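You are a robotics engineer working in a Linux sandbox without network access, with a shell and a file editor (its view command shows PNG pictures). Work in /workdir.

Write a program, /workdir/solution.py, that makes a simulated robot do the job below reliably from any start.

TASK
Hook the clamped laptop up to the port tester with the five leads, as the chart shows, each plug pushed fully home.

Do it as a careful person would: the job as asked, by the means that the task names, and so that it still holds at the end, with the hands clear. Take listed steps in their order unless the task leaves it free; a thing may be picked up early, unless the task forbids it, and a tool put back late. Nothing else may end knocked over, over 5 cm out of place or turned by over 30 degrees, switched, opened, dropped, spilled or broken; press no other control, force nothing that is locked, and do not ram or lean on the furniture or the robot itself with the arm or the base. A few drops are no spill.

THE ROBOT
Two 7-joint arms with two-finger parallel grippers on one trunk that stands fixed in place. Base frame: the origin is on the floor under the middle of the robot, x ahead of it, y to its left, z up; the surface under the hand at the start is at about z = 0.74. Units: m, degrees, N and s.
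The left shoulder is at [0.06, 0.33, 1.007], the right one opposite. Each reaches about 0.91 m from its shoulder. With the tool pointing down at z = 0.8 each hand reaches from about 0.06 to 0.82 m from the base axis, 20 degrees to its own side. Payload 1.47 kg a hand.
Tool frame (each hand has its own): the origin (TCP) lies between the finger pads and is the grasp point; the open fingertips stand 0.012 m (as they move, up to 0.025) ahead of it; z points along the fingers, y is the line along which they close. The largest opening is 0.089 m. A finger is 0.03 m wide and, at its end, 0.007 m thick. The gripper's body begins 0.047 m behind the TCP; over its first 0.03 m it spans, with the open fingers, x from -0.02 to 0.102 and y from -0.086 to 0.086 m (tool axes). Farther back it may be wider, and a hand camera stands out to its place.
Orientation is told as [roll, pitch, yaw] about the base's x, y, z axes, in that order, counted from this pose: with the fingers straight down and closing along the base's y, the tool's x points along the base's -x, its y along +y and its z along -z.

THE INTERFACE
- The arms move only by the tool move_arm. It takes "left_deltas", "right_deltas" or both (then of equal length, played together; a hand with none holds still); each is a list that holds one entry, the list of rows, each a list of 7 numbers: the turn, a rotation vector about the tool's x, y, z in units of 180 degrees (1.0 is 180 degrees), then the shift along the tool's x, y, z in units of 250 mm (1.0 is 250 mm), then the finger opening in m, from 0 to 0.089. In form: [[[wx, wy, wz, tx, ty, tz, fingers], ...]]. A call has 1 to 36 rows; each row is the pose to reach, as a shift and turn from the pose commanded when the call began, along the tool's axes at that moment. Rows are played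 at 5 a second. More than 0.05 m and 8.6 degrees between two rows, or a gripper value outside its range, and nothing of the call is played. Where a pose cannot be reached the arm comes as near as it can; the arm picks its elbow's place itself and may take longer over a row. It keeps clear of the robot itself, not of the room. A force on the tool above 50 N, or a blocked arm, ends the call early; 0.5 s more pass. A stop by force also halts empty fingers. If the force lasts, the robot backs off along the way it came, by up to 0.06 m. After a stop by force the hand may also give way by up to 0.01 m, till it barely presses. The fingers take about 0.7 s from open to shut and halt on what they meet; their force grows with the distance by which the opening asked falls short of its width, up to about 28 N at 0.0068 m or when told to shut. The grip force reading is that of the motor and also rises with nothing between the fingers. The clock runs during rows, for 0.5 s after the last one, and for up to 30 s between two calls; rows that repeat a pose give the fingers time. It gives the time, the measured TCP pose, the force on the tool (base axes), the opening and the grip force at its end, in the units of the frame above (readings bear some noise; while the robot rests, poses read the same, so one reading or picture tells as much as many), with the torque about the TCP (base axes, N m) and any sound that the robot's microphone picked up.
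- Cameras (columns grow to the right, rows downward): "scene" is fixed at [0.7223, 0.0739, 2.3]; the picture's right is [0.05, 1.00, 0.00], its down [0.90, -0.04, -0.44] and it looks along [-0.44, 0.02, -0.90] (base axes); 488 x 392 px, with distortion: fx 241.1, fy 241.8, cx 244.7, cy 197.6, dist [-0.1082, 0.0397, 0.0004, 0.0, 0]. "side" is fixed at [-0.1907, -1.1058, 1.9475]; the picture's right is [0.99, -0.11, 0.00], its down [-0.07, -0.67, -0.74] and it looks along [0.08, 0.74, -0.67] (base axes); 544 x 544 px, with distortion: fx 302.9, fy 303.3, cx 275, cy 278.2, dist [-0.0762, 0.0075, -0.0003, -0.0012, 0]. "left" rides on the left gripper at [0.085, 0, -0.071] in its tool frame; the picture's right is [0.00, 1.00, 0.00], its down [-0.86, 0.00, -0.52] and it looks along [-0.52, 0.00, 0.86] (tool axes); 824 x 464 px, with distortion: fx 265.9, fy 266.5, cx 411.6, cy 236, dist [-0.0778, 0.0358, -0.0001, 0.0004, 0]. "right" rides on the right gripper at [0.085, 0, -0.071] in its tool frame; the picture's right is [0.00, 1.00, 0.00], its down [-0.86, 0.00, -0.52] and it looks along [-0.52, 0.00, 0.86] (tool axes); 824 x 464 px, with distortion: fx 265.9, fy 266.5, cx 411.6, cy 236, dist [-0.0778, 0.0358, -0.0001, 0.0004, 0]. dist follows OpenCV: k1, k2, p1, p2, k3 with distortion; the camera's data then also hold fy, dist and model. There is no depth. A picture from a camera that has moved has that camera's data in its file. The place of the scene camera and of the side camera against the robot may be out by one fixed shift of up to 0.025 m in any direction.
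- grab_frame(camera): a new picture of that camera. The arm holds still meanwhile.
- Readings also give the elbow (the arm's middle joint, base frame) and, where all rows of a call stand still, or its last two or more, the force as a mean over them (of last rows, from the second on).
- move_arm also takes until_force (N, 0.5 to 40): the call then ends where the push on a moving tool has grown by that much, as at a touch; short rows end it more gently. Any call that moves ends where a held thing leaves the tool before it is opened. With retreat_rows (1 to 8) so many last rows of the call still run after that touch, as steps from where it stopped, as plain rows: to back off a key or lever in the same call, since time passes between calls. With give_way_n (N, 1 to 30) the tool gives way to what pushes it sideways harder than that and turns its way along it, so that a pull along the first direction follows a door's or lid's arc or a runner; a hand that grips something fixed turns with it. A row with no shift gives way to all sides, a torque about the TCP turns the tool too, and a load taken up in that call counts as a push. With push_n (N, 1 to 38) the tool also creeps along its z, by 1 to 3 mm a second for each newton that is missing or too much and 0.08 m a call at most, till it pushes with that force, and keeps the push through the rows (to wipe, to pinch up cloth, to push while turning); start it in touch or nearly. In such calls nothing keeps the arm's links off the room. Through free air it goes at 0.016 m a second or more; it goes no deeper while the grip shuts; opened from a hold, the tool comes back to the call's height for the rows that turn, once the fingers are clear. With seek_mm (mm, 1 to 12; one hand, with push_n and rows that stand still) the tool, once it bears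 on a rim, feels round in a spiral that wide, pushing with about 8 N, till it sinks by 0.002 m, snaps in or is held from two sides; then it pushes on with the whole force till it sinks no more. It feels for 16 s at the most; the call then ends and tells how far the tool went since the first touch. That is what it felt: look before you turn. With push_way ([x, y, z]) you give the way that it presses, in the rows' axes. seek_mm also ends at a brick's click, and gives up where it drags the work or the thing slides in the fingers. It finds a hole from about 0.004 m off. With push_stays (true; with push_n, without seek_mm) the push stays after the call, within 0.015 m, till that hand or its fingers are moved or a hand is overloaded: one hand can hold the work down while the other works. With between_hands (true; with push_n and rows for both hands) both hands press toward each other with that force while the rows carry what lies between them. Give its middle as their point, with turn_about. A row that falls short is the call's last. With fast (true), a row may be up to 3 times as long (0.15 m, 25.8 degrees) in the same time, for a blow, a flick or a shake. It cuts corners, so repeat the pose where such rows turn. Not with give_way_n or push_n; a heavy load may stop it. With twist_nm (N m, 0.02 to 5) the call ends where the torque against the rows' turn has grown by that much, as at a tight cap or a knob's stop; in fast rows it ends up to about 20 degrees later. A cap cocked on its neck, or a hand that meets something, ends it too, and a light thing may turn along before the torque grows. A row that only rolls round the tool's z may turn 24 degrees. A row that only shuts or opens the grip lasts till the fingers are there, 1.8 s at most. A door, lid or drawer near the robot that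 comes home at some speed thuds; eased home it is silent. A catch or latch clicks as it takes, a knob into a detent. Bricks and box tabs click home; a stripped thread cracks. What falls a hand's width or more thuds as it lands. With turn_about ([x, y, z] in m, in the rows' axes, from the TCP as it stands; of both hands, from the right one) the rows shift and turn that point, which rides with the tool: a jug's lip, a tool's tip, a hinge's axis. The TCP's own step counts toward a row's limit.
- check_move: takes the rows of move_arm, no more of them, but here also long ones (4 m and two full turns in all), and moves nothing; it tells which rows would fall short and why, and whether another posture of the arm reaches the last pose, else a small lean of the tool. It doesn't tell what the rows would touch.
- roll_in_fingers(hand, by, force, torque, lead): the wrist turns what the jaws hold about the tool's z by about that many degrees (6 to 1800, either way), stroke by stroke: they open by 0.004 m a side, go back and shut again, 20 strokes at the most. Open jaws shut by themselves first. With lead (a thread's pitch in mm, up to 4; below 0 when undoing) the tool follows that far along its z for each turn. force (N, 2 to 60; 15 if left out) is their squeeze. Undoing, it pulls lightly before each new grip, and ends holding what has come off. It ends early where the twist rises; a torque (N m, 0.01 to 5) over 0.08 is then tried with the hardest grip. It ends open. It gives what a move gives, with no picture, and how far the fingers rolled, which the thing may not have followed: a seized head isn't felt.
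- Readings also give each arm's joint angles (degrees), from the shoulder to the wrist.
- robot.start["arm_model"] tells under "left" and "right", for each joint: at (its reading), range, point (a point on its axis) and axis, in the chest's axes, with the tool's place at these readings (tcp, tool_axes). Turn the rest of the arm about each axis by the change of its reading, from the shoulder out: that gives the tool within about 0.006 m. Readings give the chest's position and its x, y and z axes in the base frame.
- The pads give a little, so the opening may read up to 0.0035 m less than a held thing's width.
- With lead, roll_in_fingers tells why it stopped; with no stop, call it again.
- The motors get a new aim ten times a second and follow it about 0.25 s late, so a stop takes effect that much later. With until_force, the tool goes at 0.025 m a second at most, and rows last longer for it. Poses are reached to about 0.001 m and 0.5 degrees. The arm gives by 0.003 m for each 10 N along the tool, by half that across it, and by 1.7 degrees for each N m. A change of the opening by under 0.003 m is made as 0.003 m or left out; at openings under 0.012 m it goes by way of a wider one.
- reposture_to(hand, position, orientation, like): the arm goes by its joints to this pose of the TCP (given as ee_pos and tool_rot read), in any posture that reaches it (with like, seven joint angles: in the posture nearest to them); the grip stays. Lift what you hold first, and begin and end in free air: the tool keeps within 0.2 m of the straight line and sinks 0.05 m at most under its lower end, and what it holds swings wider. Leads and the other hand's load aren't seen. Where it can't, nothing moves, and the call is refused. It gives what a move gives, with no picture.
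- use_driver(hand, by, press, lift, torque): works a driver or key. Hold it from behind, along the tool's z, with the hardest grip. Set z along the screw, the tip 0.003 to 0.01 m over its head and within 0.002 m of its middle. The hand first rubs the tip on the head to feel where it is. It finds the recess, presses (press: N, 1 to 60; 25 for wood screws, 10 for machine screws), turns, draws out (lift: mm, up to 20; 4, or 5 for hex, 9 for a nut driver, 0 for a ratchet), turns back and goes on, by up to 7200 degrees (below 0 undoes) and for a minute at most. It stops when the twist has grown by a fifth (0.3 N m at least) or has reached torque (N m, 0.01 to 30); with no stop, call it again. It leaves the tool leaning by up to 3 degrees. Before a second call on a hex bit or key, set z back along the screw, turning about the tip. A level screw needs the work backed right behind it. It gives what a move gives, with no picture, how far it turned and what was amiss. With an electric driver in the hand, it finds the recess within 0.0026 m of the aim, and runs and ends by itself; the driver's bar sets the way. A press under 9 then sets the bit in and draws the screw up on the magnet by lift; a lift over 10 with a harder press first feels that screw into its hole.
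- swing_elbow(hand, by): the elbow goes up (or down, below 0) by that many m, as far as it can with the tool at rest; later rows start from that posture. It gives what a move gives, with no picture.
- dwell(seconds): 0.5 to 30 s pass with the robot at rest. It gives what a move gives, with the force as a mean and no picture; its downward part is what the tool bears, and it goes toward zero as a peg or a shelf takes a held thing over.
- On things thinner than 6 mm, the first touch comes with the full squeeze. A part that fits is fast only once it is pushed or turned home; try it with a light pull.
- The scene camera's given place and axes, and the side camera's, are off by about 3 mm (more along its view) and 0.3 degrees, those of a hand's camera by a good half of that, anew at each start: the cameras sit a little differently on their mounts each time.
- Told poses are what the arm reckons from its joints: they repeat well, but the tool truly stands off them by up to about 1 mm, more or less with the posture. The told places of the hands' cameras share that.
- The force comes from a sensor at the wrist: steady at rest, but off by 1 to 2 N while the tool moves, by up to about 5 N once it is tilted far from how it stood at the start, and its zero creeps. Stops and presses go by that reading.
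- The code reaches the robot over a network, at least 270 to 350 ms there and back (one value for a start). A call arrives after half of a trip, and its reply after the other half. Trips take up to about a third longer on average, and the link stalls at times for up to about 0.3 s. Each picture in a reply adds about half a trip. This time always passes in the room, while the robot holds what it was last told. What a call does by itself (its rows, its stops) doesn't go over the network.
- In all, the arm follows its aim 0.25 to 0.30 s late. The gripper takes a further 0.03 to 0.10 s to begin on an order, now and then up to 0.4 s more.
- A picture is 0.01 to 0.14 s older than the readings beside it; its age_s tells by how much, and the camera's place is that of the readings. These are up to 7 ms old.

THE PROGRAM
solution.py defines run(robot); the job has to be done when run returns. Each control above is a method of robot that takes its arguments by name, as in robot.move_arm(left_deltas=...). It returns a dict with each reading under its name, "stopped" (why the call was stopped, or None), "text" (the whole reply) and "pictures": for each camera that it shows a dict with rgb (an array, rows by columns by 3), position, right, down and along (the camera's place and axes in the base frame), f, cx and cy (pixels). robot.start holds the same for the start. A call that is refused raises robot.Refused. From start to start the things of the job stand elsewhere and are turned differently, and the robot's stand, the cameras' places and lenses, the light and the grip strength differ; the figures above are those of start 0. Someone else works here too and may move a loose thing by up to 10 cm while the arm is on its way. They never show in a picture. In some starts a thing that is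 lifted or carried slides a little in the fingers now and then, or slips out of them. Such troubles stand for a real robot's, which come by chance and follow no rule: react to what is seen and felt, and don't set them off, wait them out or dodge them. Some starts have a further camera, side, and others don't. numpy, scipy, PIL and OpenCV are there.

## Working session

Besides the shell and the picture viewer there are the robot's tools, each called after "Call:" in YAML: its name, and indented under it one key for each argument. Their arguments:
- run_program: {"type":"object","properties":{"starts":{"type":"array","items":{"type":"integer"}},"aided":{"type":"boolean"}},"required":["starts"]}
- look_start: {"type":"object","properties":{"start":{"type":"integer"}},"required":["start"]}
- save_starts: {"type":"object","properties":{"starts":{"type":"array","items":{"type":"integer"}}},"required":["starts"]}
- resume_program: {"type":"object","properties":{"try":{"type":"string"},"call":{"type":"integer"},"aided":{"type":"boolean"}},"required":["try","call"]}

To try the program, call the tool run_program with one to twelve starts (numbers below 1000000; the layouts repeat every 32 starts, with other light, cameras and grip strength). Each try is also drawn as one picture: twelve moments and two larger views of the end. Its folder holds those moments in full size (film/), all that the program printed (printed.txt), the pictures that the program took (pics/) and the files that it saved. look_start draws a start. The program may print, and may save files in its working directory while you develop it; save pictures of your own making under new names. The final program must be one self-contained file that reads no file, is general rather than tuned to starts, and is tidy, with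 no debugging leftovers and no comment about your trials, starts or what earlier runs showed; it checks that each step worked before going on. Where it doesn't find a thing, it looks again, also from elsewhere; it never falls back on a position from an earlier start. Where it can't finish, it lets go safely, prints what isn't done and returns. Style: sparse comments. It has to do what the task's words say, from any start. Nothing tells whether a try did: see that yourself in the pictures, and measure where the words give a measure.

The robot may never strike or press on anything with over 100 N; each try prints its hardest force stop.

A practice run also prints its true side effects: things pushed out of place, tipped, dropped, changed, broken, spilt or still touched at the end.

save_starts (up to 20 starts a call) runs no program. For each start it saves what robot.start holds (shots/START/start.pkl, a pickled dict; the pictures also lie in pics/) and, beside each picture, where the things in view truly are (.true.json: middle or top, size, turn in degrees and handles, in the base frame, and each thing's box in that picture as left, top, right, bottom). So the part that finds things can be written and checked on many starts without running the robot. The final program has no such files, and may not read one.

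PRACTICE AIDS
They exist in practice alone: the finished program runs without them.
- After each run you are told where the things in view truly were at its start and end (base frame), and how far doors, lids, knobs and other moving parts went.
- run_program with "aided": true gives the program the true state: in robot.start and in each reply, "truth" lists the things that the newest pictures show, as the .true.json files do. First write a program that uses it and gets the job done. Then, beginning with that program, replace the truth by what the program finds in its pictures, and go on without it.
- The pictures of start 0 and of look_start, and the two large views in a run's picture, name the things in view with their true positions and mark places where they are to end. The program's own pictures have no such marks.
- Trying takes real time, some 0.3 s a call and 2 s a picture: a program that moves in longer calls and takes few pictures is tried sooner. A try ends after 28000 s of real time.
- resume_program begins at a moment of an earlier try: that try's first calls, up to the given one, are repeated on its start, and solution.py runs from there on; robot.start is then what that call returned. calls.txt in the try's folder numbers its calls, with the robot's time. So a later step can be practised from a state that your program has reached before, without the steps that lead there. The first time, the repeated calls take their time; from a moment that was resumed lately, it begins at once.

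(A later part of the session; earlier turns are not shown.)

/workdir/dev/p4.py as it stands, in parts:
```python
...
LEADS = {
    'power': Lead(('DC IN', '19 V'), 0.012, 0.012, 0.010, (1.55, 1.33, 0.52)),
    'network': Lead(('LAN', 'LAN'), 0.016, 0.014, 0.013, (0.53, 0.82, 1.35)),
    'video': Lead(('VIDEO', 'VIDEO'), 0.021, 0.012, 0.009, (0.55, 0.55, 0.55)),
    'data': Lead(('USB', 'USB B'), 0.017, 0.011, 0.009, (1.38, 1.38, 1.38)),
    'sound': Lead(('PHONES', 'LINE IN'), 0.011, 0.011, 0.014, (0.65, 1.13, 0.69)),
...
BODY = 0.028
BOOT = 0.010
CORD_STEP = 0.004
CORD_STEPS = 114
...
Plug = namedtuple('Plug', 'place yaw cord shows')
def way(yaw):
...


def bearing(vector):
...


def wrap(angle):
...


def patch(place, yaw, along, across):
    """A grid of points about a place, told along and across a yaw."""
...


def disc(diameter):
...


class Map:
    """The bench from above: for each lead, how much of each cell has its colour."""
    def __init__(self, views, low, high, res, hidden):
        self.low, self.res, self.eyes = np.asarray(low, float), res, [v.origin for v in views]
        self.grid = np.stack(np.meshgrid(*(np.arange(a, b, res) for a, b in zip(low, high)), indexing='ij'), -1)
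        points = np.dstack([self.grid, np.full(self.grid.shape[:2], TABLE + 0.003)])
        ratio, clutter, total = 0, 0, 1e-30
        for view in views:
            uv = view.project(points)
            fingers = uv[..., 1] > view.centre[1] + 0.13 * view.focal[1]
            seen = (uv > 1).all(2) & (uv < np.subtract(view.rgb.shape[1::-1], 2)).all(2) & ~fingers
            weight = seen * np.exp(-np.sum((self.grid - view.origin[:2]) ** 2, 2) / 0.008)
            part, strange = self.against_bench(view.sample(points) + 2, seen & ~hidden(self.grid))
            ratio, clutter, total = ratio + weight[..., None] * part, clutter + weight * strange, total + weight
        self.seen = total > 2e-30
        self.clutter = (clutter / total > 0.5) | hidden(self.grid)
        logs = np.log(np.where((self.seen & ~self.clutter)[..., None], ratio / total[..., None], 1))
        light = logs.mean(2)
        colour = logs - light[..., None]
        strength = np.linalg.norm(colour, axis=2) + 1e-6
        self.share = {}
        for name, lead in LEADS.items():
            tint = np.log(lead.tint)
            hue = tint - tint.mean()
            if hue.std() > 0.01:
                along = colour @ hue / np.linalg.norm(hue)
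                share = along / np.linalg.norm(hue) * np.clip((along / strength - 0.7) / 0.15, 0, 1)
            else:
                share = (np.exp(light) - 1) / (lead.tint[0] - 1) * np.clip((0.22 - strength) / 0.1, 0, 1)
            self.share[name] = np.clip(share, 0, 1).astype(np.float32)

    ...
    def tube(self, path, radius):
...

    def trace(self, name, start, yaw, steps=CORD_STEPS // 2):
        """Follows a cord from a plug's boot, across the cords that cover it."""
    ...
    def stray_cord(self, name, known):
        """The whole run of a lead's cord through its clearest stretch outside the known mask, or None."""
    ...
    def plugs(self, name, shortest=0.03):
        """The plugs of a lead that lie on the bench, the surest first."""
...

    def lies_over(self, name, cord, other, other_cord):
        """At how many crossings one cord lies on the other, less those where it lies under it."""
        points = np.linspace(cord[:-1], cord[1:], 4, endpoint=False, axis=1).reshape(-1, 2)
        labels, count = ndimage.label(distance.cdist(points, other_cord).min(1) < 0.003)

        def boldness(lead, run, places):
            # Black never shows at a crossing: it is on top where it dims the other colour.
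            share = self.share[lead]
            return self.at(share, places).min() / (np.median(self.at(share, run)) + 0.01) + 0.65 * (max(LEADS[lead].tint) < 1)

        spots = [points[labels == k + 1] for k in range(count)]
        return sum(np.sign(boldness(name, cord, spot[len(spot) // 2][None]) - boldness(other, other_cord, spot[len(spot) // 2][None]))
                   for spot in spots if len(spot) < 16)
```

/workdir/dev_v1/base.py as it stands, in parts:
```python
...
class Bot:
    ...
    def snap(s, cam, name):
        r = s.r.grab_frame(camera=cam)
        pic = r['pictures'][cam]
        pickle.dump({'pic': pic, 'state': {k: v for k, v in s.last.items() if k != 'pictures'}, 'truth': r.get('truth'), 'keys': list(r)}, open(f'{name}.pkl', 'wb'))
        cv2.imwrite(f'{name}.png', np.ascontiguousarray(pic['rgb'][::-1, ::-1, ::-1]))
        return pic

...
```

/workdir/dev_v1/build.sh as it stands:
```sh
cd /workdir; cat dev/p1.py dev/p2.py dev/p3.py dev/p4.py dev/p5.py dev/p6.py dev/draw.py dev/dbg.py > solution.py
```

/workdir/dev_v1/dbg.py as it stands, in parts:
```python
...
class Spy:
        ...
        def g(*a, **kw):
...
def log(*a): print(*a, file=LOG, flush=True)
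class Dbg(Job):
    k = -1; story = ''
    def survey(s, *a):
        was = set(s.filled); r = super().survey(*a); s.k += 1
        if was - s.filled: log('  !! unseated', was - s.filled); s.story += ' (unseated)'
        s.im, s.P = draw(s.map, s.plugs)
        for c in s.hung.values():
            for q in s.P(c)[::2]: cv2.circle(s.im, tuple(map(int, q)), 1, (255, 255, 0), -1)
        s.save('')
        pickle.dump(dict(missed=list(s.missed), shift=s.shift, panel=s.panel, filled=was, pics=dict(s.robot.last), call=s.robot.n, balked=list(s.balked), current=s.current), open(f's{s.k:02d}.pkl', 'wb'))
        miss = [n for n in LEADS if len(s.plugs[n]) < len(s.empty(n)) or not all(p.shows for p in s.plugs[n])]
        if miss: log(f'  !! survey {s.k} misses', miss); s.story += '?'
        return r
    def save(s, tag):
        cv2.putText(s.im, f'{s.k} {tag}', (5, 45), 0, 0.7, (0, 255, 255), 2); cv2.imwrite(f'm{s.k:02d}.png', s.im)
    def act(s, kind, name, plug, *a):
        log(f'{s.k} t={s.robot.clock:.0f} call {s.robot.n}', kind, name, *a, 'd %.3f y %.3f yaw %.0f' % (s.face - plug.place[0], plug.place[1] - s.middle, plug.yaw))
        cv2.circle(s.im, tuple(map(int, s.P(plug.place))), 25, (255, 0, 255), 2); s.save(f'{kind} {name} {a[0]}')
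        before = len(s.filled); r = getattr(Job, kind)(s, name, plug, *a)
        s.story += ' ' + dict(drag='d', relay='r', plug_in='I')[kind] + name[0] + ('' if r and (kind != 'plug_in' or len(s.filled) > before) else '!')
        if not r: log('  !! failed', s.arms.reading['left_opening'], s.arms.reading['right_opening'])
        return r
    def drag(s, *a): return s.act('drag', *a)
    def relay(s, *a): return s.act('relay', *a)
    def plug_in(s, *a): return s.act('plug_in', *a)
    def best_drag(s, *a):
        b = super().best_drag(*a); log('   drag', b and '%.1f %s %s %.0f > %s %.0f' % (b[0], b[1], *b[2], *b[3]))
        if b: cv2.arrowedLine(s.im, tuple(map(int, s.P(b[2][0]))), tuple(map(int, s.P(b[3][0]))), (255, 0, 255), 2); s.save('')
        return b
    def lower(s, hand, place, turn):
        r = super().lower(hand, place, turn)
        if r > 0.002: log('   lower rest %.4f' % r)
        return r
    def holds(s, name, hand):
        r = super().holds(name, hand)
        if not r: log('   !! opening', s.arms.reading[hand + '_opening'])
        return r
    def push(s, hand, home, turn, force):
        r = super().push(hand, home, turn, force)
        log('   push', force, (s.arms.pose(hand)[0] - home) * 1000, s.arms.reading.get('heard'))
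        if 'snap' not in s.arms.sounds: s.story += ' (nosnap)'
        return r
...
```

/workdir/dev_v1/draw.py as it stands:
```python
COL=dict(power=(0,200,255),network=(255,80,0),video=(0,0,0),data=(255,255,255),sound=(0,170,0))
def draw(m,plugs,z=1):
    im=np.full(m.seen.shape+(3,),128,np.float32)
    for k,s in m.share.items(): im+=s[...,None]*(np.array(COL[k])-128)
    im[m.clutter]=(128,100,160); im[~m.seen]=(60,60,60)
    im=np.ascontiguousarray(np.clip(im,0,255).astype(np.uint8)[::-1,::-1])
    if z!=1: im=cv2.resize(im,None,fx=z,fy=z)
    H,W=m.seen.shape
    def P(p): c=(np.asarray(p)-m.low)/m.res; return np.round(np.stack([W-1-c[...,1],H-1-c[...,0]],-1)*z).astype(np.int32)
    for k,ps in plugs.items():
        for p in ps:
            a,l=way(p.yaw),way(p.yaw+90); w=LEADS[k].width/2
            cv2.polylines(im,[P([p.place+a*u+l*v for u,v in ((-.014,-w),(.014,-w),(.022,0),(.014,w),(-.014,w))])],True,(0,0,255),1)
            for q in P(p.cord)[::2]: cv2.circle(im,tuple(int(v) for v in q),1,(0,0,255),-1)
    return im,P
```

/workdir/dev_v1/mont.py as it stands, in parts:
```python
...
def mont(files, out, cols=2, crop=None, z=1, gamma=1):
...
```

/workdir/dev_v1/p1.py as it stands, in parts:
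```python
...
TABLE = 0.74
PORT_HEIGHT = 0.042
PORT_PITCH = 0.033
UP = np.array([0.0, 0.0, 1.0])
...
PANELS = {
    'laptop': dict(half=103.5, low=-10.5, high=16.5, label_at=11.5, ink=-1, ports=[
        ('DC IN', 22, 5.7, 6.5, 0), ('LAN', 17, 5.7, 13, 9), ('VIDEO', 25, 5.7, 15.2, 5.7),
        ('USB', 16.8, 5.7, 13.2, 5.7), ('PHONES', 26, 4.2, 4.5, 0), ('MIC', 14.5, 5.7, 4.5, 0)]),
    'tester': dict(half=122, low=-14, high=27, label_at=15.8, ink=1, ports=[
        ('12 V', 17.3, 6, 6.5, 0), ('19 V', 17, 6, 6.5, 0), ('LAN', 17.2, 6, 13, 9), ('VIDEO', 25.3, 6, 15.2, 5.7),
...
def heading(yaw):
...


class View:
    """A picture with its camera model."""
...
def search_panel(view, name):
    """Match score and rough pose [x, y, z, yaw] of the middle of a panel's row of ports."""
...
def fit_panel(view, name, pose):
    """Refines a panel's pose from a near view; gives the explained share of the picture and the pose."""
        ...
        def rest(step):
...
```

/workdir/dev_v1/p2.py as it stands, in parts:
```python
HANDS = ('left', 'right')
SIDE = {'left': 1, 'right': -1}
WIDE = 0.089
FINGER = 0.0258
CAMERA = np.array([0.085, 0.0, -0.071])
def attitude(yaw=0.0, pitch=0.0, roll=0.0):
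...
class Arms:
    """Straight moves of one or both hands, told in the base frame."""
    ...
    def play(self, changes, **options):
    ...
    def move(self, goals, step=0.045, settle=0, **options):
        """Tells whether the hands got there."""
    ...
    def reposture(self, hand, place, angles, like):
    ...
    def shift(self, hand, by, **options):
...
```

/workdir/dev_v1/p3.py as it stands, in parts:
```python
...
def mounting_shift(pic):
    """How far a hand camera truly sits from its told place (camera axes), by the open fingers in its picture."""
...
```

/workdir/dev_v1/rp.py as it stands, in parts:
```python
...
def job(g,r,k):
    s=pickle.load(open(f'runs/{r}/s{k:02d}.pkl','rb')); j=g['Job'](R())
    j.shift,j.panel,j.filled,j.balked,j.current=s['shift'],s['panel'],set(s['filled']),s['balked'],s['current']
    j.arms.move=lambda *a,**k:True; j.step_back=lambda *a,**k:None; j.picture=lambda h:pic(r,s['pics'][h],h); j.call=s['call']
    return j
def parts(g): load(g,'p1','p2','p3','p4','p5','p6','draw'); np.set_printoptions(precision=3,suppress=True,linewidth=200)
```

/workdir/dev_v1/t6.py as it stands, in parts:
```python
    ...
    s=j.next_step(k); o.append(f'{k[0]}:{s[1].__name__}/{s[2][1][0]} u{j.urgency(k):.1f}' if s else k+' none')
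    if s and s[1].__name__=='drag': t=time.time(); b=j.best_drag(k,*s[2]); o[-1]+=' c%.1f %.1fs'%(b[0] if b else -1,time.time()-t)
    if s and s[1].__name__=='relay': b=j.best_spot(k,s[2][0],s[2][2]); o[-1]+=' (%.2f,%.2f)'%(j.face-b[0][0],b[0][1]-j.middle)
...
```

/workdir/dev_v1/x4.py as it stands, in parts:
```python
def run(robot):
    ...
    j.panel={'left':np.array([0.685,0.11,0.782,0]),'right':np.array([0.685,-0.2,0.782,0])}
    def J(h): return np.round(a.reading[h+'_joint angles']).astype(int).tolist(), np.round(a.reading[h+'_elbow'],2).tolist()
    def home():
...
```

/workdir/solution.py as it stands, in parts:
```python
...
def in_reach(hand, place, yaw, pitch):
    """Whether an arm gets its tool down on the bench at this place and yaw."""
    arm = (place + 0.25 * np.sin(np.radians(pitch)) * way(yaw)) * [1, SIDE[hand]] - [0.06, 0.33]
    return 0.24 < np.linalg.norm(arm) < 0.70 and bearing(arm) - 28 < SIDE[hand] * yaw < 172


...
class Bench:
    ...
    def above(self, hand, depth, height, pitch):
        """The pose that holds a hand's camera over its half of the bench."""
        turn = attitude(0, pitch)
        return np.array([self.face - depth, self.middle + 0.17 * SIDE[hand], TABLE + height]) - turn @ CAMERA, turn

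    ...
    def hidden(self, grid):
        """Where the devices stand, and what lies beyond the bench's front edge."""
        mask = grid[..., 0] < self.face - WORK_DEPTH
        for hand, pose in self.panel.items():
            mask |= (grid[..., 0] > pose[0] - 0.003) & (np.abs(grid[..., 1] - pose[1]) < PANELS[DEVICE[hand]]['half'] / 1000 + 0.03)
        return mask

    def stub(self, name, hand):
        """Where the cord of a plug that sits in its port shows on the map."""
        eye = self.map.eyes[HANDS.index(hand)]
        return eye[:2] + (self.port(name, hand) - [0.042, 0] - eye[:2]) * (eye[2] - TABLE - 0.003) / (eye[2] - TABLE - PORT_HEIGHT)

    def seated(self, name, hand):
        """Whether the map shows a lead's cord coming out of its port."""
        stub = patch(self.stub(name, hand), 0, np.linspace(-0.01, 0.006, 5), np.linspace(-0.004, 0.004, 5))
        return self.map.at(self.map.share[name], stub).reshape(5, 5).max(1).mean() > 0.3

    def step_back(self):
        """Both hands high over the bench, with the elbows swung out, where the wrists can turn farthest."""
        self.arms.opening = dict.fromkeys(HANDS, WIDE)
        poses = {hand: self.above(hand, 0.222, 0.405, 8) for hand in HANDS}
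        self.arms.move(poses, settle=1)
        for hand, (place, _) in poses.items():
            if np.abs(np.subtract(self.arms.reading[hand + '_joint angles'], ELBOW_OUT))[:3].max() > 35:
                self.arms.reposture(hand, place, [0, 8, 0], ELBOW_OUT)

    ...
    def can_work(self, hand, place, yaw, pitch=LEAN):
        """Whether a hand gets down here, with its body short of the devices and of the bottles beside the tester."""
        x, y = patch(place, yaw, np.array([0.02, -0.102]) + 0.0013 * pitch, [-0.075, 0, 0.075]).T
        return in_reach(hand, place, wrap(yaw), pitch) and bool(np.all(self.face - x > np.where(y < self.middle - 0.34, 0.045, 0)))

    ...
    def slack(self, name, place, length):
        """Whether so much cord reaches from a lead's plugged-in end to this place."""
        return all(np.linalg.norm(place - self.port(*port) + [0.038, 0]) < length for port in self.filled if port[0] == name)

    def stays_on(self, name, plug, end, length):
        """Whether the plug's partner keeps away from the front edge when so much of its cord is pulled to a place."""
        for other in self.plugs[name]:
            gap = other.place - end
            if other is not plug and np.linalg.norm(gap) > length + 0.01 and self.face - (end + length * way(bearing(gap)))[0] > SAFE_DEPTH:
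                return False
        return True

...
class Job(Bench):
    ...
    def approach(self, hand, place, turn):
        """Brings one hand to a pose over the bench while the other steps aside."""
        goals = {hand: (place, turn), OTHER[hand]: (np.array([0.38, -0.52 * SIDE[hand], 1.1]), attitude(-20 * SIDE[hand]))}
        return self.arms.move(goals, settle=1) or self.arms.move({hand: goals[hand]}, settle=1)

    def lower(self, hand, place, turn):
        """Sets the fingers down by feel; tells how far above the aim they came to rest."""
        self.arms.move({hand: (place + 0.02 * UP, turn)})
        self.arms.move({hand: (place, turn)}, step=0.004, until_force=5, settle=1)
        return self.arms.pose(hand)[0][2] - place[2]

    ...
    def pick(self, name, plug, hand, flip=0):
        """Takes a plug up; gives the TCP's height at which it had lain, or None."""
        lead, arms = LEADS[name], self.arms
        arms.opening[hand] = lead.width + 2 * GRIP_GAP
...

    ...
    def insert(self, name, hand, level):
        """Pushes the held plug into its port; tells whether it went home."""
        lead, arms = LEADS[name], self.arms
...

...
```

View /workdir/v/a.png

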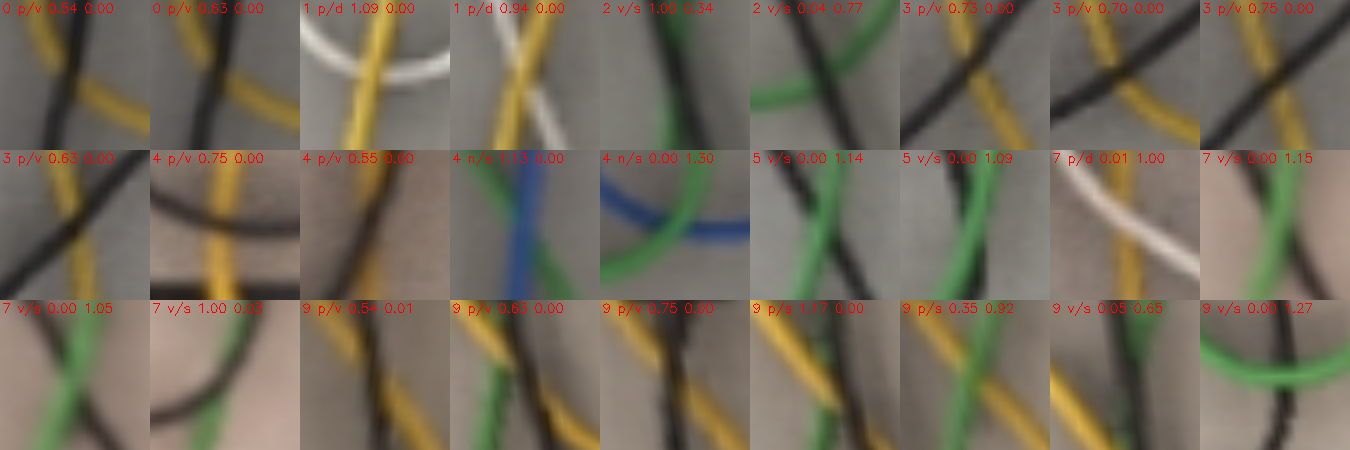

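```bash
cd /workdir && python - <<'E'
s=open('dev/p4.py').read()
s=s[:s.index("    def lies_over(")]+'''    def lies_over(self, name, cord, other, other_cord):
        """At how many crossings one cord lies on the other, less those where it lies under it."""
        runs = [np.linspace(c[:-1], c[1:], 4, endpoint=False, axis=1).reshape(-1, 2) for c in (cord, other_cord)]
        gaps = distance.cdist(*runs).min(1)
        labels, count = ndimage.label(gaps < 0.002)
        total = 0
        for (i,) in ndimage.minimum_position(gaps, labels, range(1, count + 1)):
            seen = [self.at(self.logs[..., k], runs[0][i:i + 1])[0] for k in range(3)]
            total += np.sign(np.linalg.norm(np.log(LEADS[other].tint) - seen) - np.linalg.norm(np.log(LEADS[name].tint) - seen))
        return total
'''
s=s.replace("""        logs = np.log(np.where((self.seen & ~self.clutter)[..., None], ratio / total[..., None], 1))
        light = logs.mean(2)
        colour = logs - light[..., None]
""","""        self.logs = np.log(np.where((self.seen & ~self.clutter)[..., None], ratio / total[..., None], 1))
        light = self.logs.mean(2)
        colour = self.logs - light[..., None]
""")
open('dev/p4.py','w').write(s)
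E
cat > dev/p5.py <<'E'


DEVICE = {'left': 'laptop', 'right': 'tester'}
OTHER = {'left': 'right', 'right': 'left'}
WORK_DEPTH = 0.348
SAFE_DEPTH = 0.24
LEAD_SPAN = 0.41
LEAN = -15
GRIP_BACK = 0.006
GRIP_GAP = 0.004
PINCH_OPENING = 0.018
ELBOW_OUT = [-40, 35, 80, 85, -28, 96, -140]

# A grip is the hand, the turn of its tool against what it takes, and its lean.
Grip = namedtuple('Grip', 'hand flip pitch')
Step = namedtuple('Step', 'cost kind place details')


def in_reach(hand, place, yaw, pitch):
    """Whether an arm gets its tool down on the bench at this place and yaw."""
    arm = (place + 0.25 * np.sin(np.radians(pitch)) * way(yaw)) * [1, SIDE[hand]] - [0.06, 0.33]
    return 0.24 < np.linalg.norm(arm) < 0.70 and bearing(arm) - 28 < SIDE[hand] * yaw < 172


class Bench:
    """What the robot sees of the devices and the leads."""

    def __init__(self, robot):
        self.robot, self.arms = robot, Arms(robot)
        self.shift = {hand: np.zeros(3) for hand in HANDS}
        self.panel, self.plugs, self.hung, self.filled, self.map = {}, {}, {}, set(), None

    @property
    def face(self):
        return np.mean([pose[0] for pose in self.panel.values()])

    @property
    def middle(self):
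        return np.mean([pose[1] for pose in self.panel.values()])

    def port(self, name, hand):
        pose, labels = self.panel[hand], [port[0] for port in PANELS[DEVICE[hand]]['ports']]
        slot = (len(labels) - 1) / 2 - labels.index(LEADS[name].ports[hand == 'right'])
        return pose[:2] + slot * PORT_PITCH * way(pose[3] + 90)

    def empty(self, name):
        return [hand for hand in HANDS if (name, hand) not in self.filled]

    def picture(self, hand):
        return self.robot.grab_frame(camera=hand)['pictures'][hand]

    def view(self, hand):
        return View(self.picture(hand), self.shift[hand])

    def above(self, hand, depth, side, height, pitch):
        """The pose that holds a hand's camera over its half of the bench."""
        turn = attitude(0, pitch)
        return np.array([self.face - depth, self.middle + side * SIDE[hand], TABLE + height]) - turn @ CAMERA, turn

    def find_panels(self):
        for hand in HANDS:
            self.panel[hand] = search_panel(View(self.robot.start['pictures'][hand]), DEVICE[hand])[1]
        self.arms.move({hand: self.above(hand, 0.33, 0.17, 0.2, 10) for hand in HANDS})
        for hand in HANDS:
            score, self.shift[hand] = mounting_shift(self.picture(hand))
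        self.arms.move({hand: (np.array([pose[0] - 0.022, pose[1], TABLE + 0.11]), attitude(0, LEAN))
                        for hand, pose in self.panel.items()}, settle=2)
        for hand in HANDS:
            score, self.panel[hand] = fit_panel(self.view(hand), DEVICE[hand], self.panel[hand])

    def hidden(self, grid):
        """Where the devices stand, and what lies beyond the bench's front edge."""
        mask = grid[..., 0] < self.face - WORK_DEPTH
        for hand, pose in self.panel.items():
            mask |= (grid[..., 0] > pose[0] - 0.003) & (np.abs(grid[..., 1] - pose[1]) < PANELS[DEVICE[hand]]['half'] / 1000 + 0.03)
        return mask

    def stub(self, name, hand):
        """Where the cord of a plug that sits in its port shows on the map."""
        eye = self.map.eyes[HANDS.index(hand)]
        return eye[:2] + (self.port(name, hand) - [0.042, 0] - eye[:2]) * (eye[2] - TABLE - 0.003) / (eye[2] - TABLE - PORT_HEIGHT)

    def seated(self, name, hand):
        """Whether the map shows a lead's cord coming out of its port."""
        stub = patch(self.stub(name, hand), 0, np.linspace(-0.01, 0.006, 5), np.linspace(-0.004, 0.004, 5))
        return self.map.at(self.map.share[name], stub).reshape(5, 5).max(1).mean() > 0.3

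    def step_back(self, side=0.17):
        """Both hands high over the bench, with the elbows swung out, where the wrists can turn farthest."""
        self.arms.opening = dict.fromkeys(HANDS, WIDE)
        poses = {hand: self.above(hand, 0.222, side, 0.405, 8) for hand in HANDS}
        self.arms.move(poses, settle=1)
        for hand, (place, _) in poses.items():
            if np.abs(np.subtract(self.arms.reading[hand + '_joint angles'], ELBOW_OUT))[:3].max() > 35:
                self.arms.reposture(hand, place, [0, 8, 0], ELBOW_OUT)

    def survey(self, side=0.17):
        self.step_back(side)
        centre = np.array([self.face, self.middle])
        self.map = Map([self.view(hand) for hand in HANDS], centre + [-0.35, -0.52], centre + [0.02, 0.44], 0.001, self.hidden)
        self.filled = {port for port in self.filled if self.seated(*port)}
        self.hung = {(name, hand): self.map.trace(name, self.stub(name, hand), 0) for name, hand in self.filled}
        for name in LEADS:
            found = [plug for plug in (self.map.plugs(name) if self.empty(name) else []) if self.is_loose(name, plug.place, 0.03)]
            self.plugs[name] = sorted(found, key=lambda plug: not plug.shows)[:len(self.empty(name))]
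        for name in LEADS:
            lacking = len(self.empty(name)) - len(self.plugs[name])
            if lacking:
                self.plugs[name] += self.covered_plugs(name)[:lacking]
            self.plugs[name].sort(key=lambda plug: -plug.place[1])

    def is_loose(self, name, place, margin):
        return all(np.linalg.norm(place - self.stub(*port)) > margin for port in self.filled if port[0] == name)

    def covered_plugs(self, name):
        """Where plugs that don't show must lie, going by their cord."""
        def end_of(run, hidden):
            yaw = bearing(run[-1] - run[-7])
            cord = np.r_[run, run[-1] + np.outer(np.arange(1, hidden + 1), CORD_STEP * way(yaw))][::-1]
            return Plug(cord[0] + (BODY / 2 + BOOT) * way(yaw), yaw, cord[:CORD_STEPS // 2], False)

        def on_bench(run):
            return self.face - run[-1, 0] < WORK_DEPTH - 0.015

        starts = [(self.stub(*port), 0) for port in self.filled if port[0] == name] + [(plug.cord[0], plug.yaw) for plug in self.plugs[name]]
        runs = [run for start in starts for run in [self.map.trace(name, *start, CORD_STEPS)] if len(run) > CORD_STEPS // 2]
        traced = [end_of(run, CORD_STEPS - len(run)) for run in runs]
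        if runs and on_bench(runs[0]):
            return traced
        known = cv2.dilate(self.map.clutter.astype(np.uint8), disc(0.03 / self.map.res)) > 0
        for cord in [*self.hung.values(), *(np.r_[[plug.place], plug.cord] for plugs in self.plugs.values() for plug in plugs)]:
            known |= self.map.tube(cord, 0.012)
        cord = self.map.stray_cord(name, known)
        if cord is None or len(cord) < 24:
            return traced
        own = [plug.cord for plug in self.plugs[name]] + [run for port, run in self.hung.items() if port[0] == name]
        return [end_of(run[:-4], 0) for run in (cord, cord[::-1])
                if on_bench(run) and all(distance.cdist(run[-8:], each).min() > 0.005 for each in own)] + traced

    def room(self, name, plug):
        """Each cell's distance from all that the fingers should miss, and from all but the cords that lie flat."""
        own = self.map.tube(plug.cord, 0.009) | self.map.tube(plug.place + np.outer([-0.02, 0.022], way(plug.yaw)), LEADS[name].width / 2 + 0.009)
        solid = self.map.clutter | ~self.map.seen | (self.face - self.map.grid[..., 0] < 0.006)
        cords = np.zeros_like(solid)
        for other, lead in LEADS.items():
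            # Shadows and metal pass for black and white, so those leads count only where they were traced.
            lying = (self.map.share[other] > 0.4) & (np.std(lead.tint) > 0)
            for each in self.plugs[other]:
                if each is not plug:
                    lying |= self.map.tube(each.cord, 0.002)
                    solid |= self.map.tube(each.place + np.outer([-0.017, 0.014], way(each.yaw)), lead.width / 2)
            for port, cord in self.hung.items():
                if port[0] == other:
                    lying |= self.map.tube(cord, 0.002)
                    solid |= self.map.tube(cord[:17] - [0.005, 0], 0.016) | self.map.tube(self.port(*port) - [[0, 0], [0.045, 0]], 0.035)
            cords |= lying & ~(own & (other == name))
        return [cv2.distanceTransform(1 - taken.astype(np.uint8), cv2.DIST_L2, 3) * self.map.res for taken in (solid | cords, solid)]


class Planner(Bench):
    """Chooses the next step: plug in, lay a plug elsewhere, or draw it into the open by its cord."""

    def __init__(self, robot):
        super().__init__(robot)
        self.history = []

    def tried(self, name, kind, place):
        return sum(lead == name and step.kind == kind and np.linalg.norm(step.place - place) < 0.02 for lead, step in self.history)

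    def can_work(self, hand, place, yaw, pitch=LEAN):
        """Whether a hand gets down here, with its body short of the devices and of the bottles beside the tester."""
        x, y = patch(place, yaw, np.array([0.02, -0.102]) + 0.0013 * pitch, [-0.075, 0, 0.075]).T
        return in_reach(hand, place, wrap(yaw), pitch) and bool(np.all(self.face - x > np.where(y < self.middle - 0.34, 0.045, 0)))

    def grips(self, place, yaw, pitch=LEAN):
        """The grips that reach a place, the handiest first."""
        grips = [Grip(hand, flip, pitch) for flip in (0, 180) for hand in HANDS if self.can_work(hand, place, yaw + flip, pitch)]
        return sorted(grips, key=lambda grip: (grip.flip, -SIDE[grip.hand] * place[1]))

    def grasp_room(self, name, place, yaw, room, ahead=0.012):
        reach = LEADS[name].width / 2 + GRIP_GAP + 0.007
        return self.map.at(room, patch(place, yaw, np.linspace(-0.021, ahead, 11), np.linspace(-reach, reach, 11))).min()

    def slack(self, name, place, length):
        """Whether so much cord reaches from a lead's plugged-in end to this place."""
        return all(np.linalg.norm(place - self.port(*port) + [0.038, 0]) < length for port in self.filled if port[0] == name)

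    def stays_on(self, name, plug, end, length):
        """Whether the plug's partner keeps away from the front edge when so much of its cord is pulled to a place."""
        for other in self.plugs[name]:
            gap = other.place - end
            if other is not plug and np.linalg.norm(gap) > length + 0.01 and self.face - (end + length * way(bearing(gap)))[0] > SAFE_DEPTH:
                return False
        return True

    def hindrance(self, name, hand, partner):
        """What it costs to plug in while the other plug lies here: the cord would loop across it, or tow it along."""
        gap = self.port(name, hand) - partner
        return 5 * (SIDE[hand] * gap[1] < 0.07) + 3 * (np.linalg.norm(gap) > LEAD_SPAN)

    def drags(self, name, plug, bound_for, room):
        """The ways to pinch a plug's cord and pull it, so that the plug comes to lie in the open."""
        reach = PINCH_OPENING / 2 + 0.007
        for i in range(5, min(len(plug.cord) - 2, 52), 3):
            start, yaw = plug.cord[i], bearing(plug.cord[i - 2] - plug.cord[i + 2])
            free = self.map.at(room, patch(start, yaw, np.linspace(-0.015, 0.015, 9), np.linspace(-reach, reach, 9)))
            bare = self.map.at(self.map.share[name], plug.cord[i - 2:i + 3]).mean() > 0.3
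            pinch = 5 * max(0, 1 - free.min() / 0.004) + 10 * np.mean(free == 0) + 6 * (not bare) + 3 * self.tried(name, 'drag', start)
            grips = sorted(self.grips(start, yaw, 0), key=lambda grip: abs(wrap(yaw + grip.flip)) > 90)
            length = BODY / 2 + BOOT + i * CORD_STEP
            for swing in range(-60, 61, 12) if grips and self.face - start[0] < WORK_DEPTH - 0.01 else ():
                for pull in np.arange(0.03, 0.27, 0.015):
                    end = start + pull * way(bearing(start - plug.place) + swing)
                    facing = bearing(plug.place - end)
                    place = end + length * way(facing)
                    if not (0.24 < end[0] < self.face - 0.06 and self.face - place[0] < SAFE_DEPTH + 0.04 * (self.face - end[0] < 0.3) and
                            self.slack(name, end, LEAD_SPAN - i * CORD_STEP) and self.stays_on(name, plug, end, LEAD_SPAN - length)):
                        continue
                    grip = next((grip for grip in grips if self.can_work(grip.hand, end, facing + grip.flip, 0)), None)
                    if grip:
                        track = np.linspace(start, end, 30)
                        sweeps = self.map.at(room, track[self.face - track[:, 0] < WORK_DEPTH - 0.012]).min(initial=1) < 0.008
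                        lands, takers = self.grasp_room(name, place, facing, room), self.grips(place, facing)
                        cost = (pinch + 4 * sweeps + 3 * max(0, 1 - lands / 0.01) + max(0, 1 - lands / 0.04) + 3 * (not takers) +
                                (Grip(bound_for, 0, LEAN) not in takers) + 0.01 * abs(swing) + 2 * pull + 0.5 * (abs(wrap(yaw + grip.flip)) > 90))
                        yield Step(cost, 'drag', start, (grip.hand, (start, yaw + grip.flip), (end, facing + grip.flip)))

    def best_spot(self, name, plug, grip, bound_for, room):
        """The cost, place and yaw of an open spot in the middle for a held plug to be taken up from again."""
        options = [(9, plug.place, plug.yaw)]
        partners = [other.place for other in self.plugs[name] if other is not plug]
        for yaw in SIDE[bound_for] * np.array([60, 35, 15, -15]):
            for depth in np.arange(0.12, 0.285, 0.01):
                for side in np.arange(-0.2, 0.2, 0.01):
                    place = np.array([self.face - depth, self.middle + side])
                    if self.can_work(grip.hand, place, yaw + grip.flip, grip.pitch) and self.slack(name, place, LEAD_SPAN - 0.05):
                        stretch = max([np.linalg.norm(place - other) - 0.34 for other in partners] + [0])
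                        takes = all(self.can_work(bound_for, place, yaw + turn * SIDE[bound_for]) for turn in (0, 40))
                        hinders = len(partners) * self.hindrance(name, OTHER[bound_for], place + [0, 0.015 * SIDE[OTHER[bound_for]]])
                        cost = (3 * max(0, 1 - self.grasp_room(name, place, yaw, room, 0.027) / 0.015) + 5 * (not takes) + hinders +
                                20 * stretch + 4 * abs(side) + 4 * abs(depth - 0.23) + 0.01 * abs(SIDE[bound_for] * yaw - 35))
                        options.append((cost, place, yaw))
        return min(options, key=lambda option: option[0])

    def steps(self, name):
        """All that could be done next about a lead."""
        pairs = list(zip(self.empty(name), self.plugs[name]))
        rooms = {hand: self.room(name, plug) for hand, plug in pairs}
        clear = {hand: [plug.shows and self.grasp_room(name, plug.place, plug.yaw, room) > 0.0015 for room in rooms[hand]] for hand, plug in pairs}
        ready = {hand: clear[hand][0] and bool(self.grips(plug.place, plug.yaw)) for hand, plug in pairs}
        stray = max(pairs, key=lambda pair: SIDE[pair[0]] * (self.middle - pair[1].place[1]), default=[None])[0]
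        for hand, plug in pairs:
            under = any(distance.cdist(plug.cord[:40], cord).min() < 0.004 for port, cord in self.hung.items() if port[0] != name)
            waits = len(self.empty(name)) == 2 and not ready.get(OTHER[hand])
            takes = clear[hand][0] and self.can_work(hand, plug.place, plug.yaw)
            if takes:
                cost = sum(self.hindrance(name, hand, other.place) for _, other in pairs if other is not plug)
                cost += np.linalg.norm(self.port(name, hand) - plug.place) + 4 * waits + 0.5 * under
                yield Step(cost + 2 * self.tried(name, 'plug_in', plug.place), 'plug_in', plug.place, (plug, hand))
            grips = self.grips(plug.place, plug.yaw, LEAN if clear[hand][0] else 0)
            if clear[hand][1] and grips:
                cost, *spot = self.best_spot(name, plug, grips[0], hand, rooms[hand][0])
                cost += 1.5 + 1.5 * waits + 3 * under + 1.5 * (not clear[hand][0]) + 3 * (ready[hand] and hand != stray)
                yield Step(cost + 3 * self.tried(name, 'relay', plug.place), 'relay', plug.place, (plug, grips[0], spot))
            drag = min(self.drags(name, plug, hand, rooms[hand][0]), key=lambda step: step.cost, default=None)
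            if drag:
                yield drag._replace(cost=drag.cost + 1 + 3 * (ready[hand] and not (under and hand == stray)))

    def rank(self, name):
        """Leads that are begun come first, then those that lie on top, then those that lie in the middle."""
        covers = sum(sum(self.map.lies_over(name, plug.cord, other, each.cord) for plug in self.plugs[name] for each in self.plugs[other]) < 0
                     for other in LEADS if other != name)
        aside = abs(np.mean([plug.place[1] for plug in self.plugs[name]]) - self.middle)
        begun = 5 * (len(self.empty(name)) == 1) + 3 * any(lead == name for lead, _ in self.history[-1:])
        return 4 * min(covers, 1) + 12 * aside - begun

    def next_step(self):
        best = (np.inf, None, None)
        for rank, name in sorted((self.rank(name), name) for name in LEADS if self.plugs[name]):
            for step in self.steps(name) if rank < best[0] else ():
                if rank + step.cost < best[0]:
                    best = (rank + step.cost, name, step)
        return best[1:]
E
cat > dev/p6.py <<'E'


def grasp_pose(place, yaw, grip):
    """Leaning fingers reach down to the bench; upright ones stay above the cords beside a plug."""
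    turn = attitude(yaw + grip.flip, grip.pitch)
    return np.r_[place - GRIP_BACK * way(yaw + grip.flip), TABLE + (0.0044 if grip.pitch else 0.003)] - FINGER * turn[:, 2], turn


class Job(Planner):
    def approach(self, hand, place, turn):
        """Brings one hand to a pose over the bench while the other steps aside."""
        goals = {hand: (place, turn), OTHER[hand]: (np.array([0.38, -0.52 * SIDE[hand], 1.1]), attitude(-20 * SIDE[hand]))}
        return self.arms.move(goals, settle=1) or self.arms.move({hand: goals[hand]}, settle=1)

    def lower(self, hand, place, turn):
        """Sets the fingers down by feel; tells how far above the aim they came to rest."""
        self.arms.move({hand: (place + 0.02 * UP, turn)})
        self.arms.move({hand: (place, turn)}, step=0.004, until_force=5, settle=1)
        return self.arms.pose(hand)[0][2] - place[2]

    def let_go(self, hand, opening):
        self.arms.grip(hand, opening)
        self.arms.shift(hand, [-0.01, 0, TABLE + 0.13 - self.arms.pose(hand)[0][2]])

    def holds(self, hand, width):
        return self.arms.opening[hand] == 0 and abs(self.arms.reading[hand + '_opening'] - width) < 0.0013

    def pick(self, name, plug, grip):
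        """Takes a plug up; gives the TCP's height at which it had lain, or None."""
        lead, arms, hand, yaw = LEADS[name], self.arms, grip.hand, plug.yaw + grip.flip
        arms.opening[hand] = lead.width + 2 * GRIP_GAP
        over = next((p for p in plug.place + np.outer([0.05, 0.025], way(yaw)) if self.can_work(hand, p, yaw, grip.pitch)), plug.place)
        if not self.approach(hand, np.r_[over, TABLE + 0.115], attitude(yaw, grip.pitch)):
            return None
        near = Map([self.view(hand)], plug.place - 0.07, plug.place + 0.07, 0.0005, self.hidden)
        same = [p for p in near.plugs(name, 0) if np.linalg.norm(p.place - plug.place) < 0.012 and abs(wrap(p.yaw - plug.yaw)) < 15]
        if not same:
            return None
        if self.lower(hand, *grasp_pose(same[0].place, same[0].yaw, grip)) < 0.003:
            arms.grip(hand, 0)
        level = arms.pose(hand)[0][2]
        if self.holds(hand, lead.width):
            arms.shift(hand, np.r_[-0.02 * way(plug.yaw), 0.11], step=0.03)
            return level if self.holds(hand, lead.width) else None
        if self.holds(hand, lead.height):
            # The plug lies on its side: let it topple.
            turn = attitude(yaw, 0, -55 * SIDE[hand])
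            arms.shift(hand, 0.06 * UP)
            arms.move({hand: (np.r_[plug.place, TABLE + 0.04] - FINGER * turn[:, 2], turn)}, step=0.02, until_force=8)
        self.let_go(hand, lead.width + 2 * GRIP_GAP)
        return None

    def put_down(self, name, grip, level, spot):
        place, turn = grasp_pose(*spot, grip)
        self.arms.move({grip.hand: (np.r_[place[:2], level + 0.11], turn)}, step=0.03)
        self.lower(grip.hand, np.r_[place[:2], level + 0.0005], turn)
        self.let_go(grip.hand, LEADS[name].width + 2 * GRIP_GAP)

    def relay(self, name, plug, grip, spot):
        level = self.pick(name, plug, grip)
        if level is not None:
            self.put_down(name, grip, level, spot)

    def push(self, hand, home, turn, force):
        self.arms.move({hand: (home + 0.016 * heading(self.panel[hand][3])[0], turn)}, step=0.0016, until_force=force)
        return self.arms.pose(hand)[0][0] - home[0]

    def insert(self, name, hand, level):
        """Pushes the held plug into its port; tells whether it went home."""
        lead, arms = LEADS[name], self.arms
        ahead, turn = heading(self.panel[hand][3])[0], attitude(self.panel[hand][3], LEAN)
        home = np.r_[self.port(name, hand), level + PORT_HEIGHT - lead.height / 2] - (BODY / 2 + GRIP_BACK + FINGER * turn[0, 2]) * ahead
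        before = home - (lead.tip + 0.006) * ahead
        if len(self.empty(name)) == 1:
            # The cord goes over what still lies on the bench.
            arms.move({hand: (np.r_[(arms.pose(hand)[0] + before)[:2] / 2, TABLE + 0.21],)}, step=0.03)
        if not (arms.move({hand: (before + 0.06 * UP, turn)}, step=0.03) and self.holds(hand, lead.width)):
            return False
        arms.move({hand: (before, turn)}, step=0.015, settle=1)
        arms.sounds = ''
        depth = self.push(hand, home, turn, 26)
        if 'snap' not in arms.sounds and depth < -0.005 and self.holds(hand, lead.width):
            arms.move({hand: (home + (depth - 0.003) * ahead, turn)}, step=0.01, settle=1)
            arms.play({hand: [np.zeros(6)] * 5}, push_n=24, seek_mm=6, push_way=[float(v) for v in ahead @ turn])
            depth = arms.pose(hand)[0][0] - home[0]
        if 'snap' not in arms.sounds and depth > -0.005 and self.holds(hand, lead.width):
            # The fingers may have met the panel first: take the plug farther back.
            arms.grip(hand, lead.width + 0.004)
            arms.move({hand: (home + (depth - 0.005) * ahead, turn)}, step=0.01, settle=1)
            arms.grip(hand, 0)
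            if self.holds(hand, lead.width):
                self.push(hand, home, turn, 33)
        if 'snap' in arms.sounds:
            return True
        arms.move({hand: (before - 0.004 * ahead, turn)}, step=0.004)
        arms.shift(hand, 0.06 * UP)
        return False

    def plug_in(self, name, plug, hand):
        grip = Grip(hand, 0, LEAN)
        level = self.pick(name, plug, grip)
        if level is None:
            return
        if self.insert(name, hand, level):
            self.filled.add((name, hand))
            self.let_go(hand, LEADS[name].width + 2 * GRIP_GAP)
        elif self.arms.reading[hand + '_opening'] > 0.002:
            self.put_down(name, grip, level, self.best_spot(name, plug, grip, hand, self.room(name, plug)[0])[1:])

    def drag(self, name, hand, start, end):
        arms, turn, level = self.arms, attitude(start[1]), TABLE + FINGER - 0.0003
        arms.opening[hand] = PINCH_OPENING
        if not self.approach(hand, np.r_[start[0], TABLE + 0.12], turn):
            return
        if self.lower(hand, np.r_[start[0], level], turn) < 0.0025 and 0.001 < arms.grip(hand, 0) < 0.005:
            arms.move({hand: (np.r_[0.9 * start[0] + 0.1 * end[0], level + 0.008], turn)}, step=0.01)
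            arms.move({hand: (np.r_[end[0], level + 0.008], attitude(end[1]))}, step=0.012)
        self.let_go(hand, PINCH_OPENING)

    def work(self):
        self.find_panels()
        for _ in range(STEPS):
            self.survey()
            name, step = self.next_step()
            if not step:
                break
            self.history.append((name, step))
            getattr(self, step.kind)(name, *step.details)


STEPS = 32


def run(robot):
    Job(robot).work()
E
python - <<'E'
s=open('/workdir/dev/dbg.py').read()
a=s.index("class Dbg(Job):")
s=s[:a]+'''class Dbg(Job):
    k = -1; story = ''
    def survey(s, *a):
        was = set(s.filled); r = super().survey(*a); s.k += 1
        if was - s.filled: log('  !! unseated', was - s.filled); s.story += ' (unseated)'
        s.im, s.P = draw(s.map, s.plugs, s.hung)
        s.save('')
        pickle.dump(dict(shift=s.shift, panel=s.panel, filled=was, pics=dict(s.robot.last), call=s.robot.n, history=[(n, t.kind, t.place) for n, t in s.history]), open(f's{s.k:02d}.pkl', 'wb'))
        miss = [n for n in LEADS if len(s.plugs[n]) < len(s.empty(n))]
        if miss: log(f'  !! survey {s.k} misses', miss); s.story += '?'
        return r
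    def save(s, tag):
        cv2.putText(s.im, f'{s.k} {tag}', (5, 45), 0, 0.7, (0, 255, 255), 2); cv2.imwrite(f'm{s.k:02d}.png', s.im)
    def next_step(s):
        name, t = super().next_step()
        if t:
            log(f'{s.k} t={s.robot.clock:.0f} call {s.robot.n}', told(s, name, t)); mark(s.im, s.P, t); s.save(f'{t.kind} {name} c{t.cost:.1f}')
            s.story += ' ' + dict(drag='d', relay='r', plug_in='I')[t.kind] + name[0] + ('%.0f' % t.cost if t.cost > 3.5 else '')
        return name, t
    def pick(s, *a):
        r = super().pick(*a)
        if r is None: s.story += '!'; log('   !! pick failed')
        return r
    def insert(s, *a):
        r = super().insert(*a)
        if not r: s.story += '!!'; log('   !! insert failed')
        return r
    def lower(s, hand, place, turn):
        r = super().lower(hand, place, turn)
        if r > 0.002: log('   lower rest %.4f' % r); s.story += '^'
        return r
    def holds(s, hand, w):
        r = super().holds(hand, w)
        if not r: log('   !! opening', s.arms.reading[hand + '_opening'])
        return r
    def push(s, hand, home, turn, force):
        r = super().push(hand, home, turn, force); e = (s.arms.pose(hand)[0] - home) * 1000
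        if 'snap' not in s.arms.sounds or abs(e).max() > 2.5: log('   push', force, e, s.arms.reading.get('heard'))
        if 'snap' not in s.arms.sounds: s.story += ' (nosnap)'
        return r
def run(robot):
    j = Dbg(Spy(robot))
    try: j.work()
    except Exception: log(traceback.format_exc()); j.story += ' EXC'
    print(len(j.filled), 'filled', j.story)
'''
open('/workdir/dev/dbg.py','w').write(s)
s=open('/workdir/dev/draw.py').read()
s=s.replace("def draw(m,plugs,z=1):","def draw(m,plugs,hung={},z=1):").replace("True,(0,0,255),1)","True,(0,0,255) if p.shows else (255,255,0),1)")
s=s.replace("    return im,P","""    for c in hung.values():
        for q in P(c)[::2]: cv2.circle(im, tuple(map(int, q)), 1, (255, 255, 0), -1)
    return im,P""")
s+='''
def mark(im,P,t):
    p=lambda x:tuple(map(int,P(x)))
    if t.kind=='drag': cv2.arrowedLine(im,p(t.details[1][0]),p(t.details[2][0]),(255,0,255),2)
    else: cv2.circle(im,p(t.place),25,(255,0,255),2)
    if t.kind=='relay': q,y=t.details[2]; cv2.arrowedLine(im,p(q-0.015*way(y)),p(q+0.02*way(y)),(0,255,255),2,tipLength=0.3)
def told(j,name,t):
    at=lambda p,y:'(%.2f %.2f %.0f)'%(j.face-p[0],p[1]-j.middle,wrap(y))
    d=t.details
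    return '%s %s c%.1f '%(t.kind,name,t.cost)+(f'{d[0]} {at(*d[1])}>{at(*d[2])}' if t.kind=='drag' else at(d[0].place,d[0].yaw)+(f' {d[1]}' if t.kind=='plug_in' else f' {tuple(d[1])} >{at(*d[2])}'))
'''
open('/workdir/dev/draw.py','w').write(s)
s=open('/workdir/dev/rp.py').read()
s=s.replace("j.shift,j.panel,j.filled,j.balked,j.current=s['shift'],s['panel'],set(s['filled']),s['balked'],s['current']","j.shift,j.panel,j.filled=s['shift'],s['panel'],set(s['filled']); j.history=[(n,g['Step'](0,k,p,())) for n,k,p in s.get('history',[])]")
open('/workdir/dev/rp.py','w').write(s)
E
cat > dev/t10.py <<'E'
import sys; sys.path.insert(0,'dev')
from rp import *
parts(globals())
ims=[]; full='-v' in sys.argv
for a in sys.argv[1:]:
    if a=='-v': continue
    r,ks=a.split(':')
    for k in ks.split(','):
        j=job(globals(),r,int(k)); was=set(j.filled); t=time.time(); j.survey(); t1=time.time()
        im,P=draw(j.map,j.plugs,j.hung); n,s=j.next_step()
        print(r[-7:],k,was-j.filled or '',s and told(j,n,s),'%.1f %.1f'%(t1-t,time.time()-t1))
        if s: mark(im,P,s)
        if full:
            for n in LEADS:
                if j.plugs[n]: print('   rank %.1f'%j.rank(n),[told(j,n,s) for s in j.steps(n)])
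        cv2.putText(im,r[-7:]+':'+k,(5,45),0,0.7,(0,255,255),2); ims.append(im)
mont.mont(ims,'v/a.png',3 if len(ims)>4 else 2,z=0.7 if len(ims)>4 else 1)
E
python dev/t10.py 017_start8:0,1,3,5 017_start0:0,6,8,15,16,22 017_start4:0,3,5,8,10,12,17 017_start3:14
```

```text
_start8 0  plug_in video c0.2 (0.09 0.05 5) left 1.2 1.9
_start8 1  plug_in power c0.2 (0.14 0.11 -48) right 1.4 0.8
_start8 3  relay sound c1.8 (0.12 -0.14 30) ('right', 0, -15) >(0.23 -0.07 35) 1.1 0.7
_start8 5  drag video c1.2 right (0.19 -0.02 6)>(0.31 -0.03 4) 0.9 1.5
_start0 0  plug_in sound c0.1 (0.05 -0.18 3) right 1.2 3.8
_start0 6  drag video c1.2 right (0.22 -0.05 1)>(0.32 -0.04 -4) 0.9 0.9
_start0 8  drag network c2.4 left (0.31 -0.08 51)>(0.29 -0.20 74) 0.9 2.9
_start0 15  plug_in data c0.3 (0.21 0.04 -77) right 0.9 0.9
_start0 16  drag video c1.6 right (0.18 -0.05 -0)>(0.29 -0.11 17) 0.7 2.2
_start0 22  plug_in network c0.2 (0.13 -0.28 -29) right 0.6 1.5
_start4 0  plug_in video c0.2 (0.12 0.04 -21) left 1.1 1.7
_start4 3  drag power c1.3 left (0.19 0.03 65)>(0.24 -0.08 63) 1.0 0.9
_start4 5  drag sound c1.1 right (0.24 -0.19 29)>(0.29 -0.22 31) 0.9 2.4
_start4 8  drag sound c1.7 right (0.23 0.03 -37)>(0.37 0.08 -41) 1.0 2.7
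_start4 10  drag sound c1.5 right (0.26 0.02 -32)>(0.38 0.10 -41) 0.8 2.9
_start4 12  drag sound c1.7 right (0.22 0.02 -33)>(0.36 0.07 -35) 0.7 2.2
_start4 17  drag sound c1.9 right (0.22 0.02 -37)>(0.37 0.01 -24) 0.8 2.2
_start3 14  drag sound c1.2 right (0.23 -0.14 -1)>(0.31 -0.12 -9) 0.6 1.1
```

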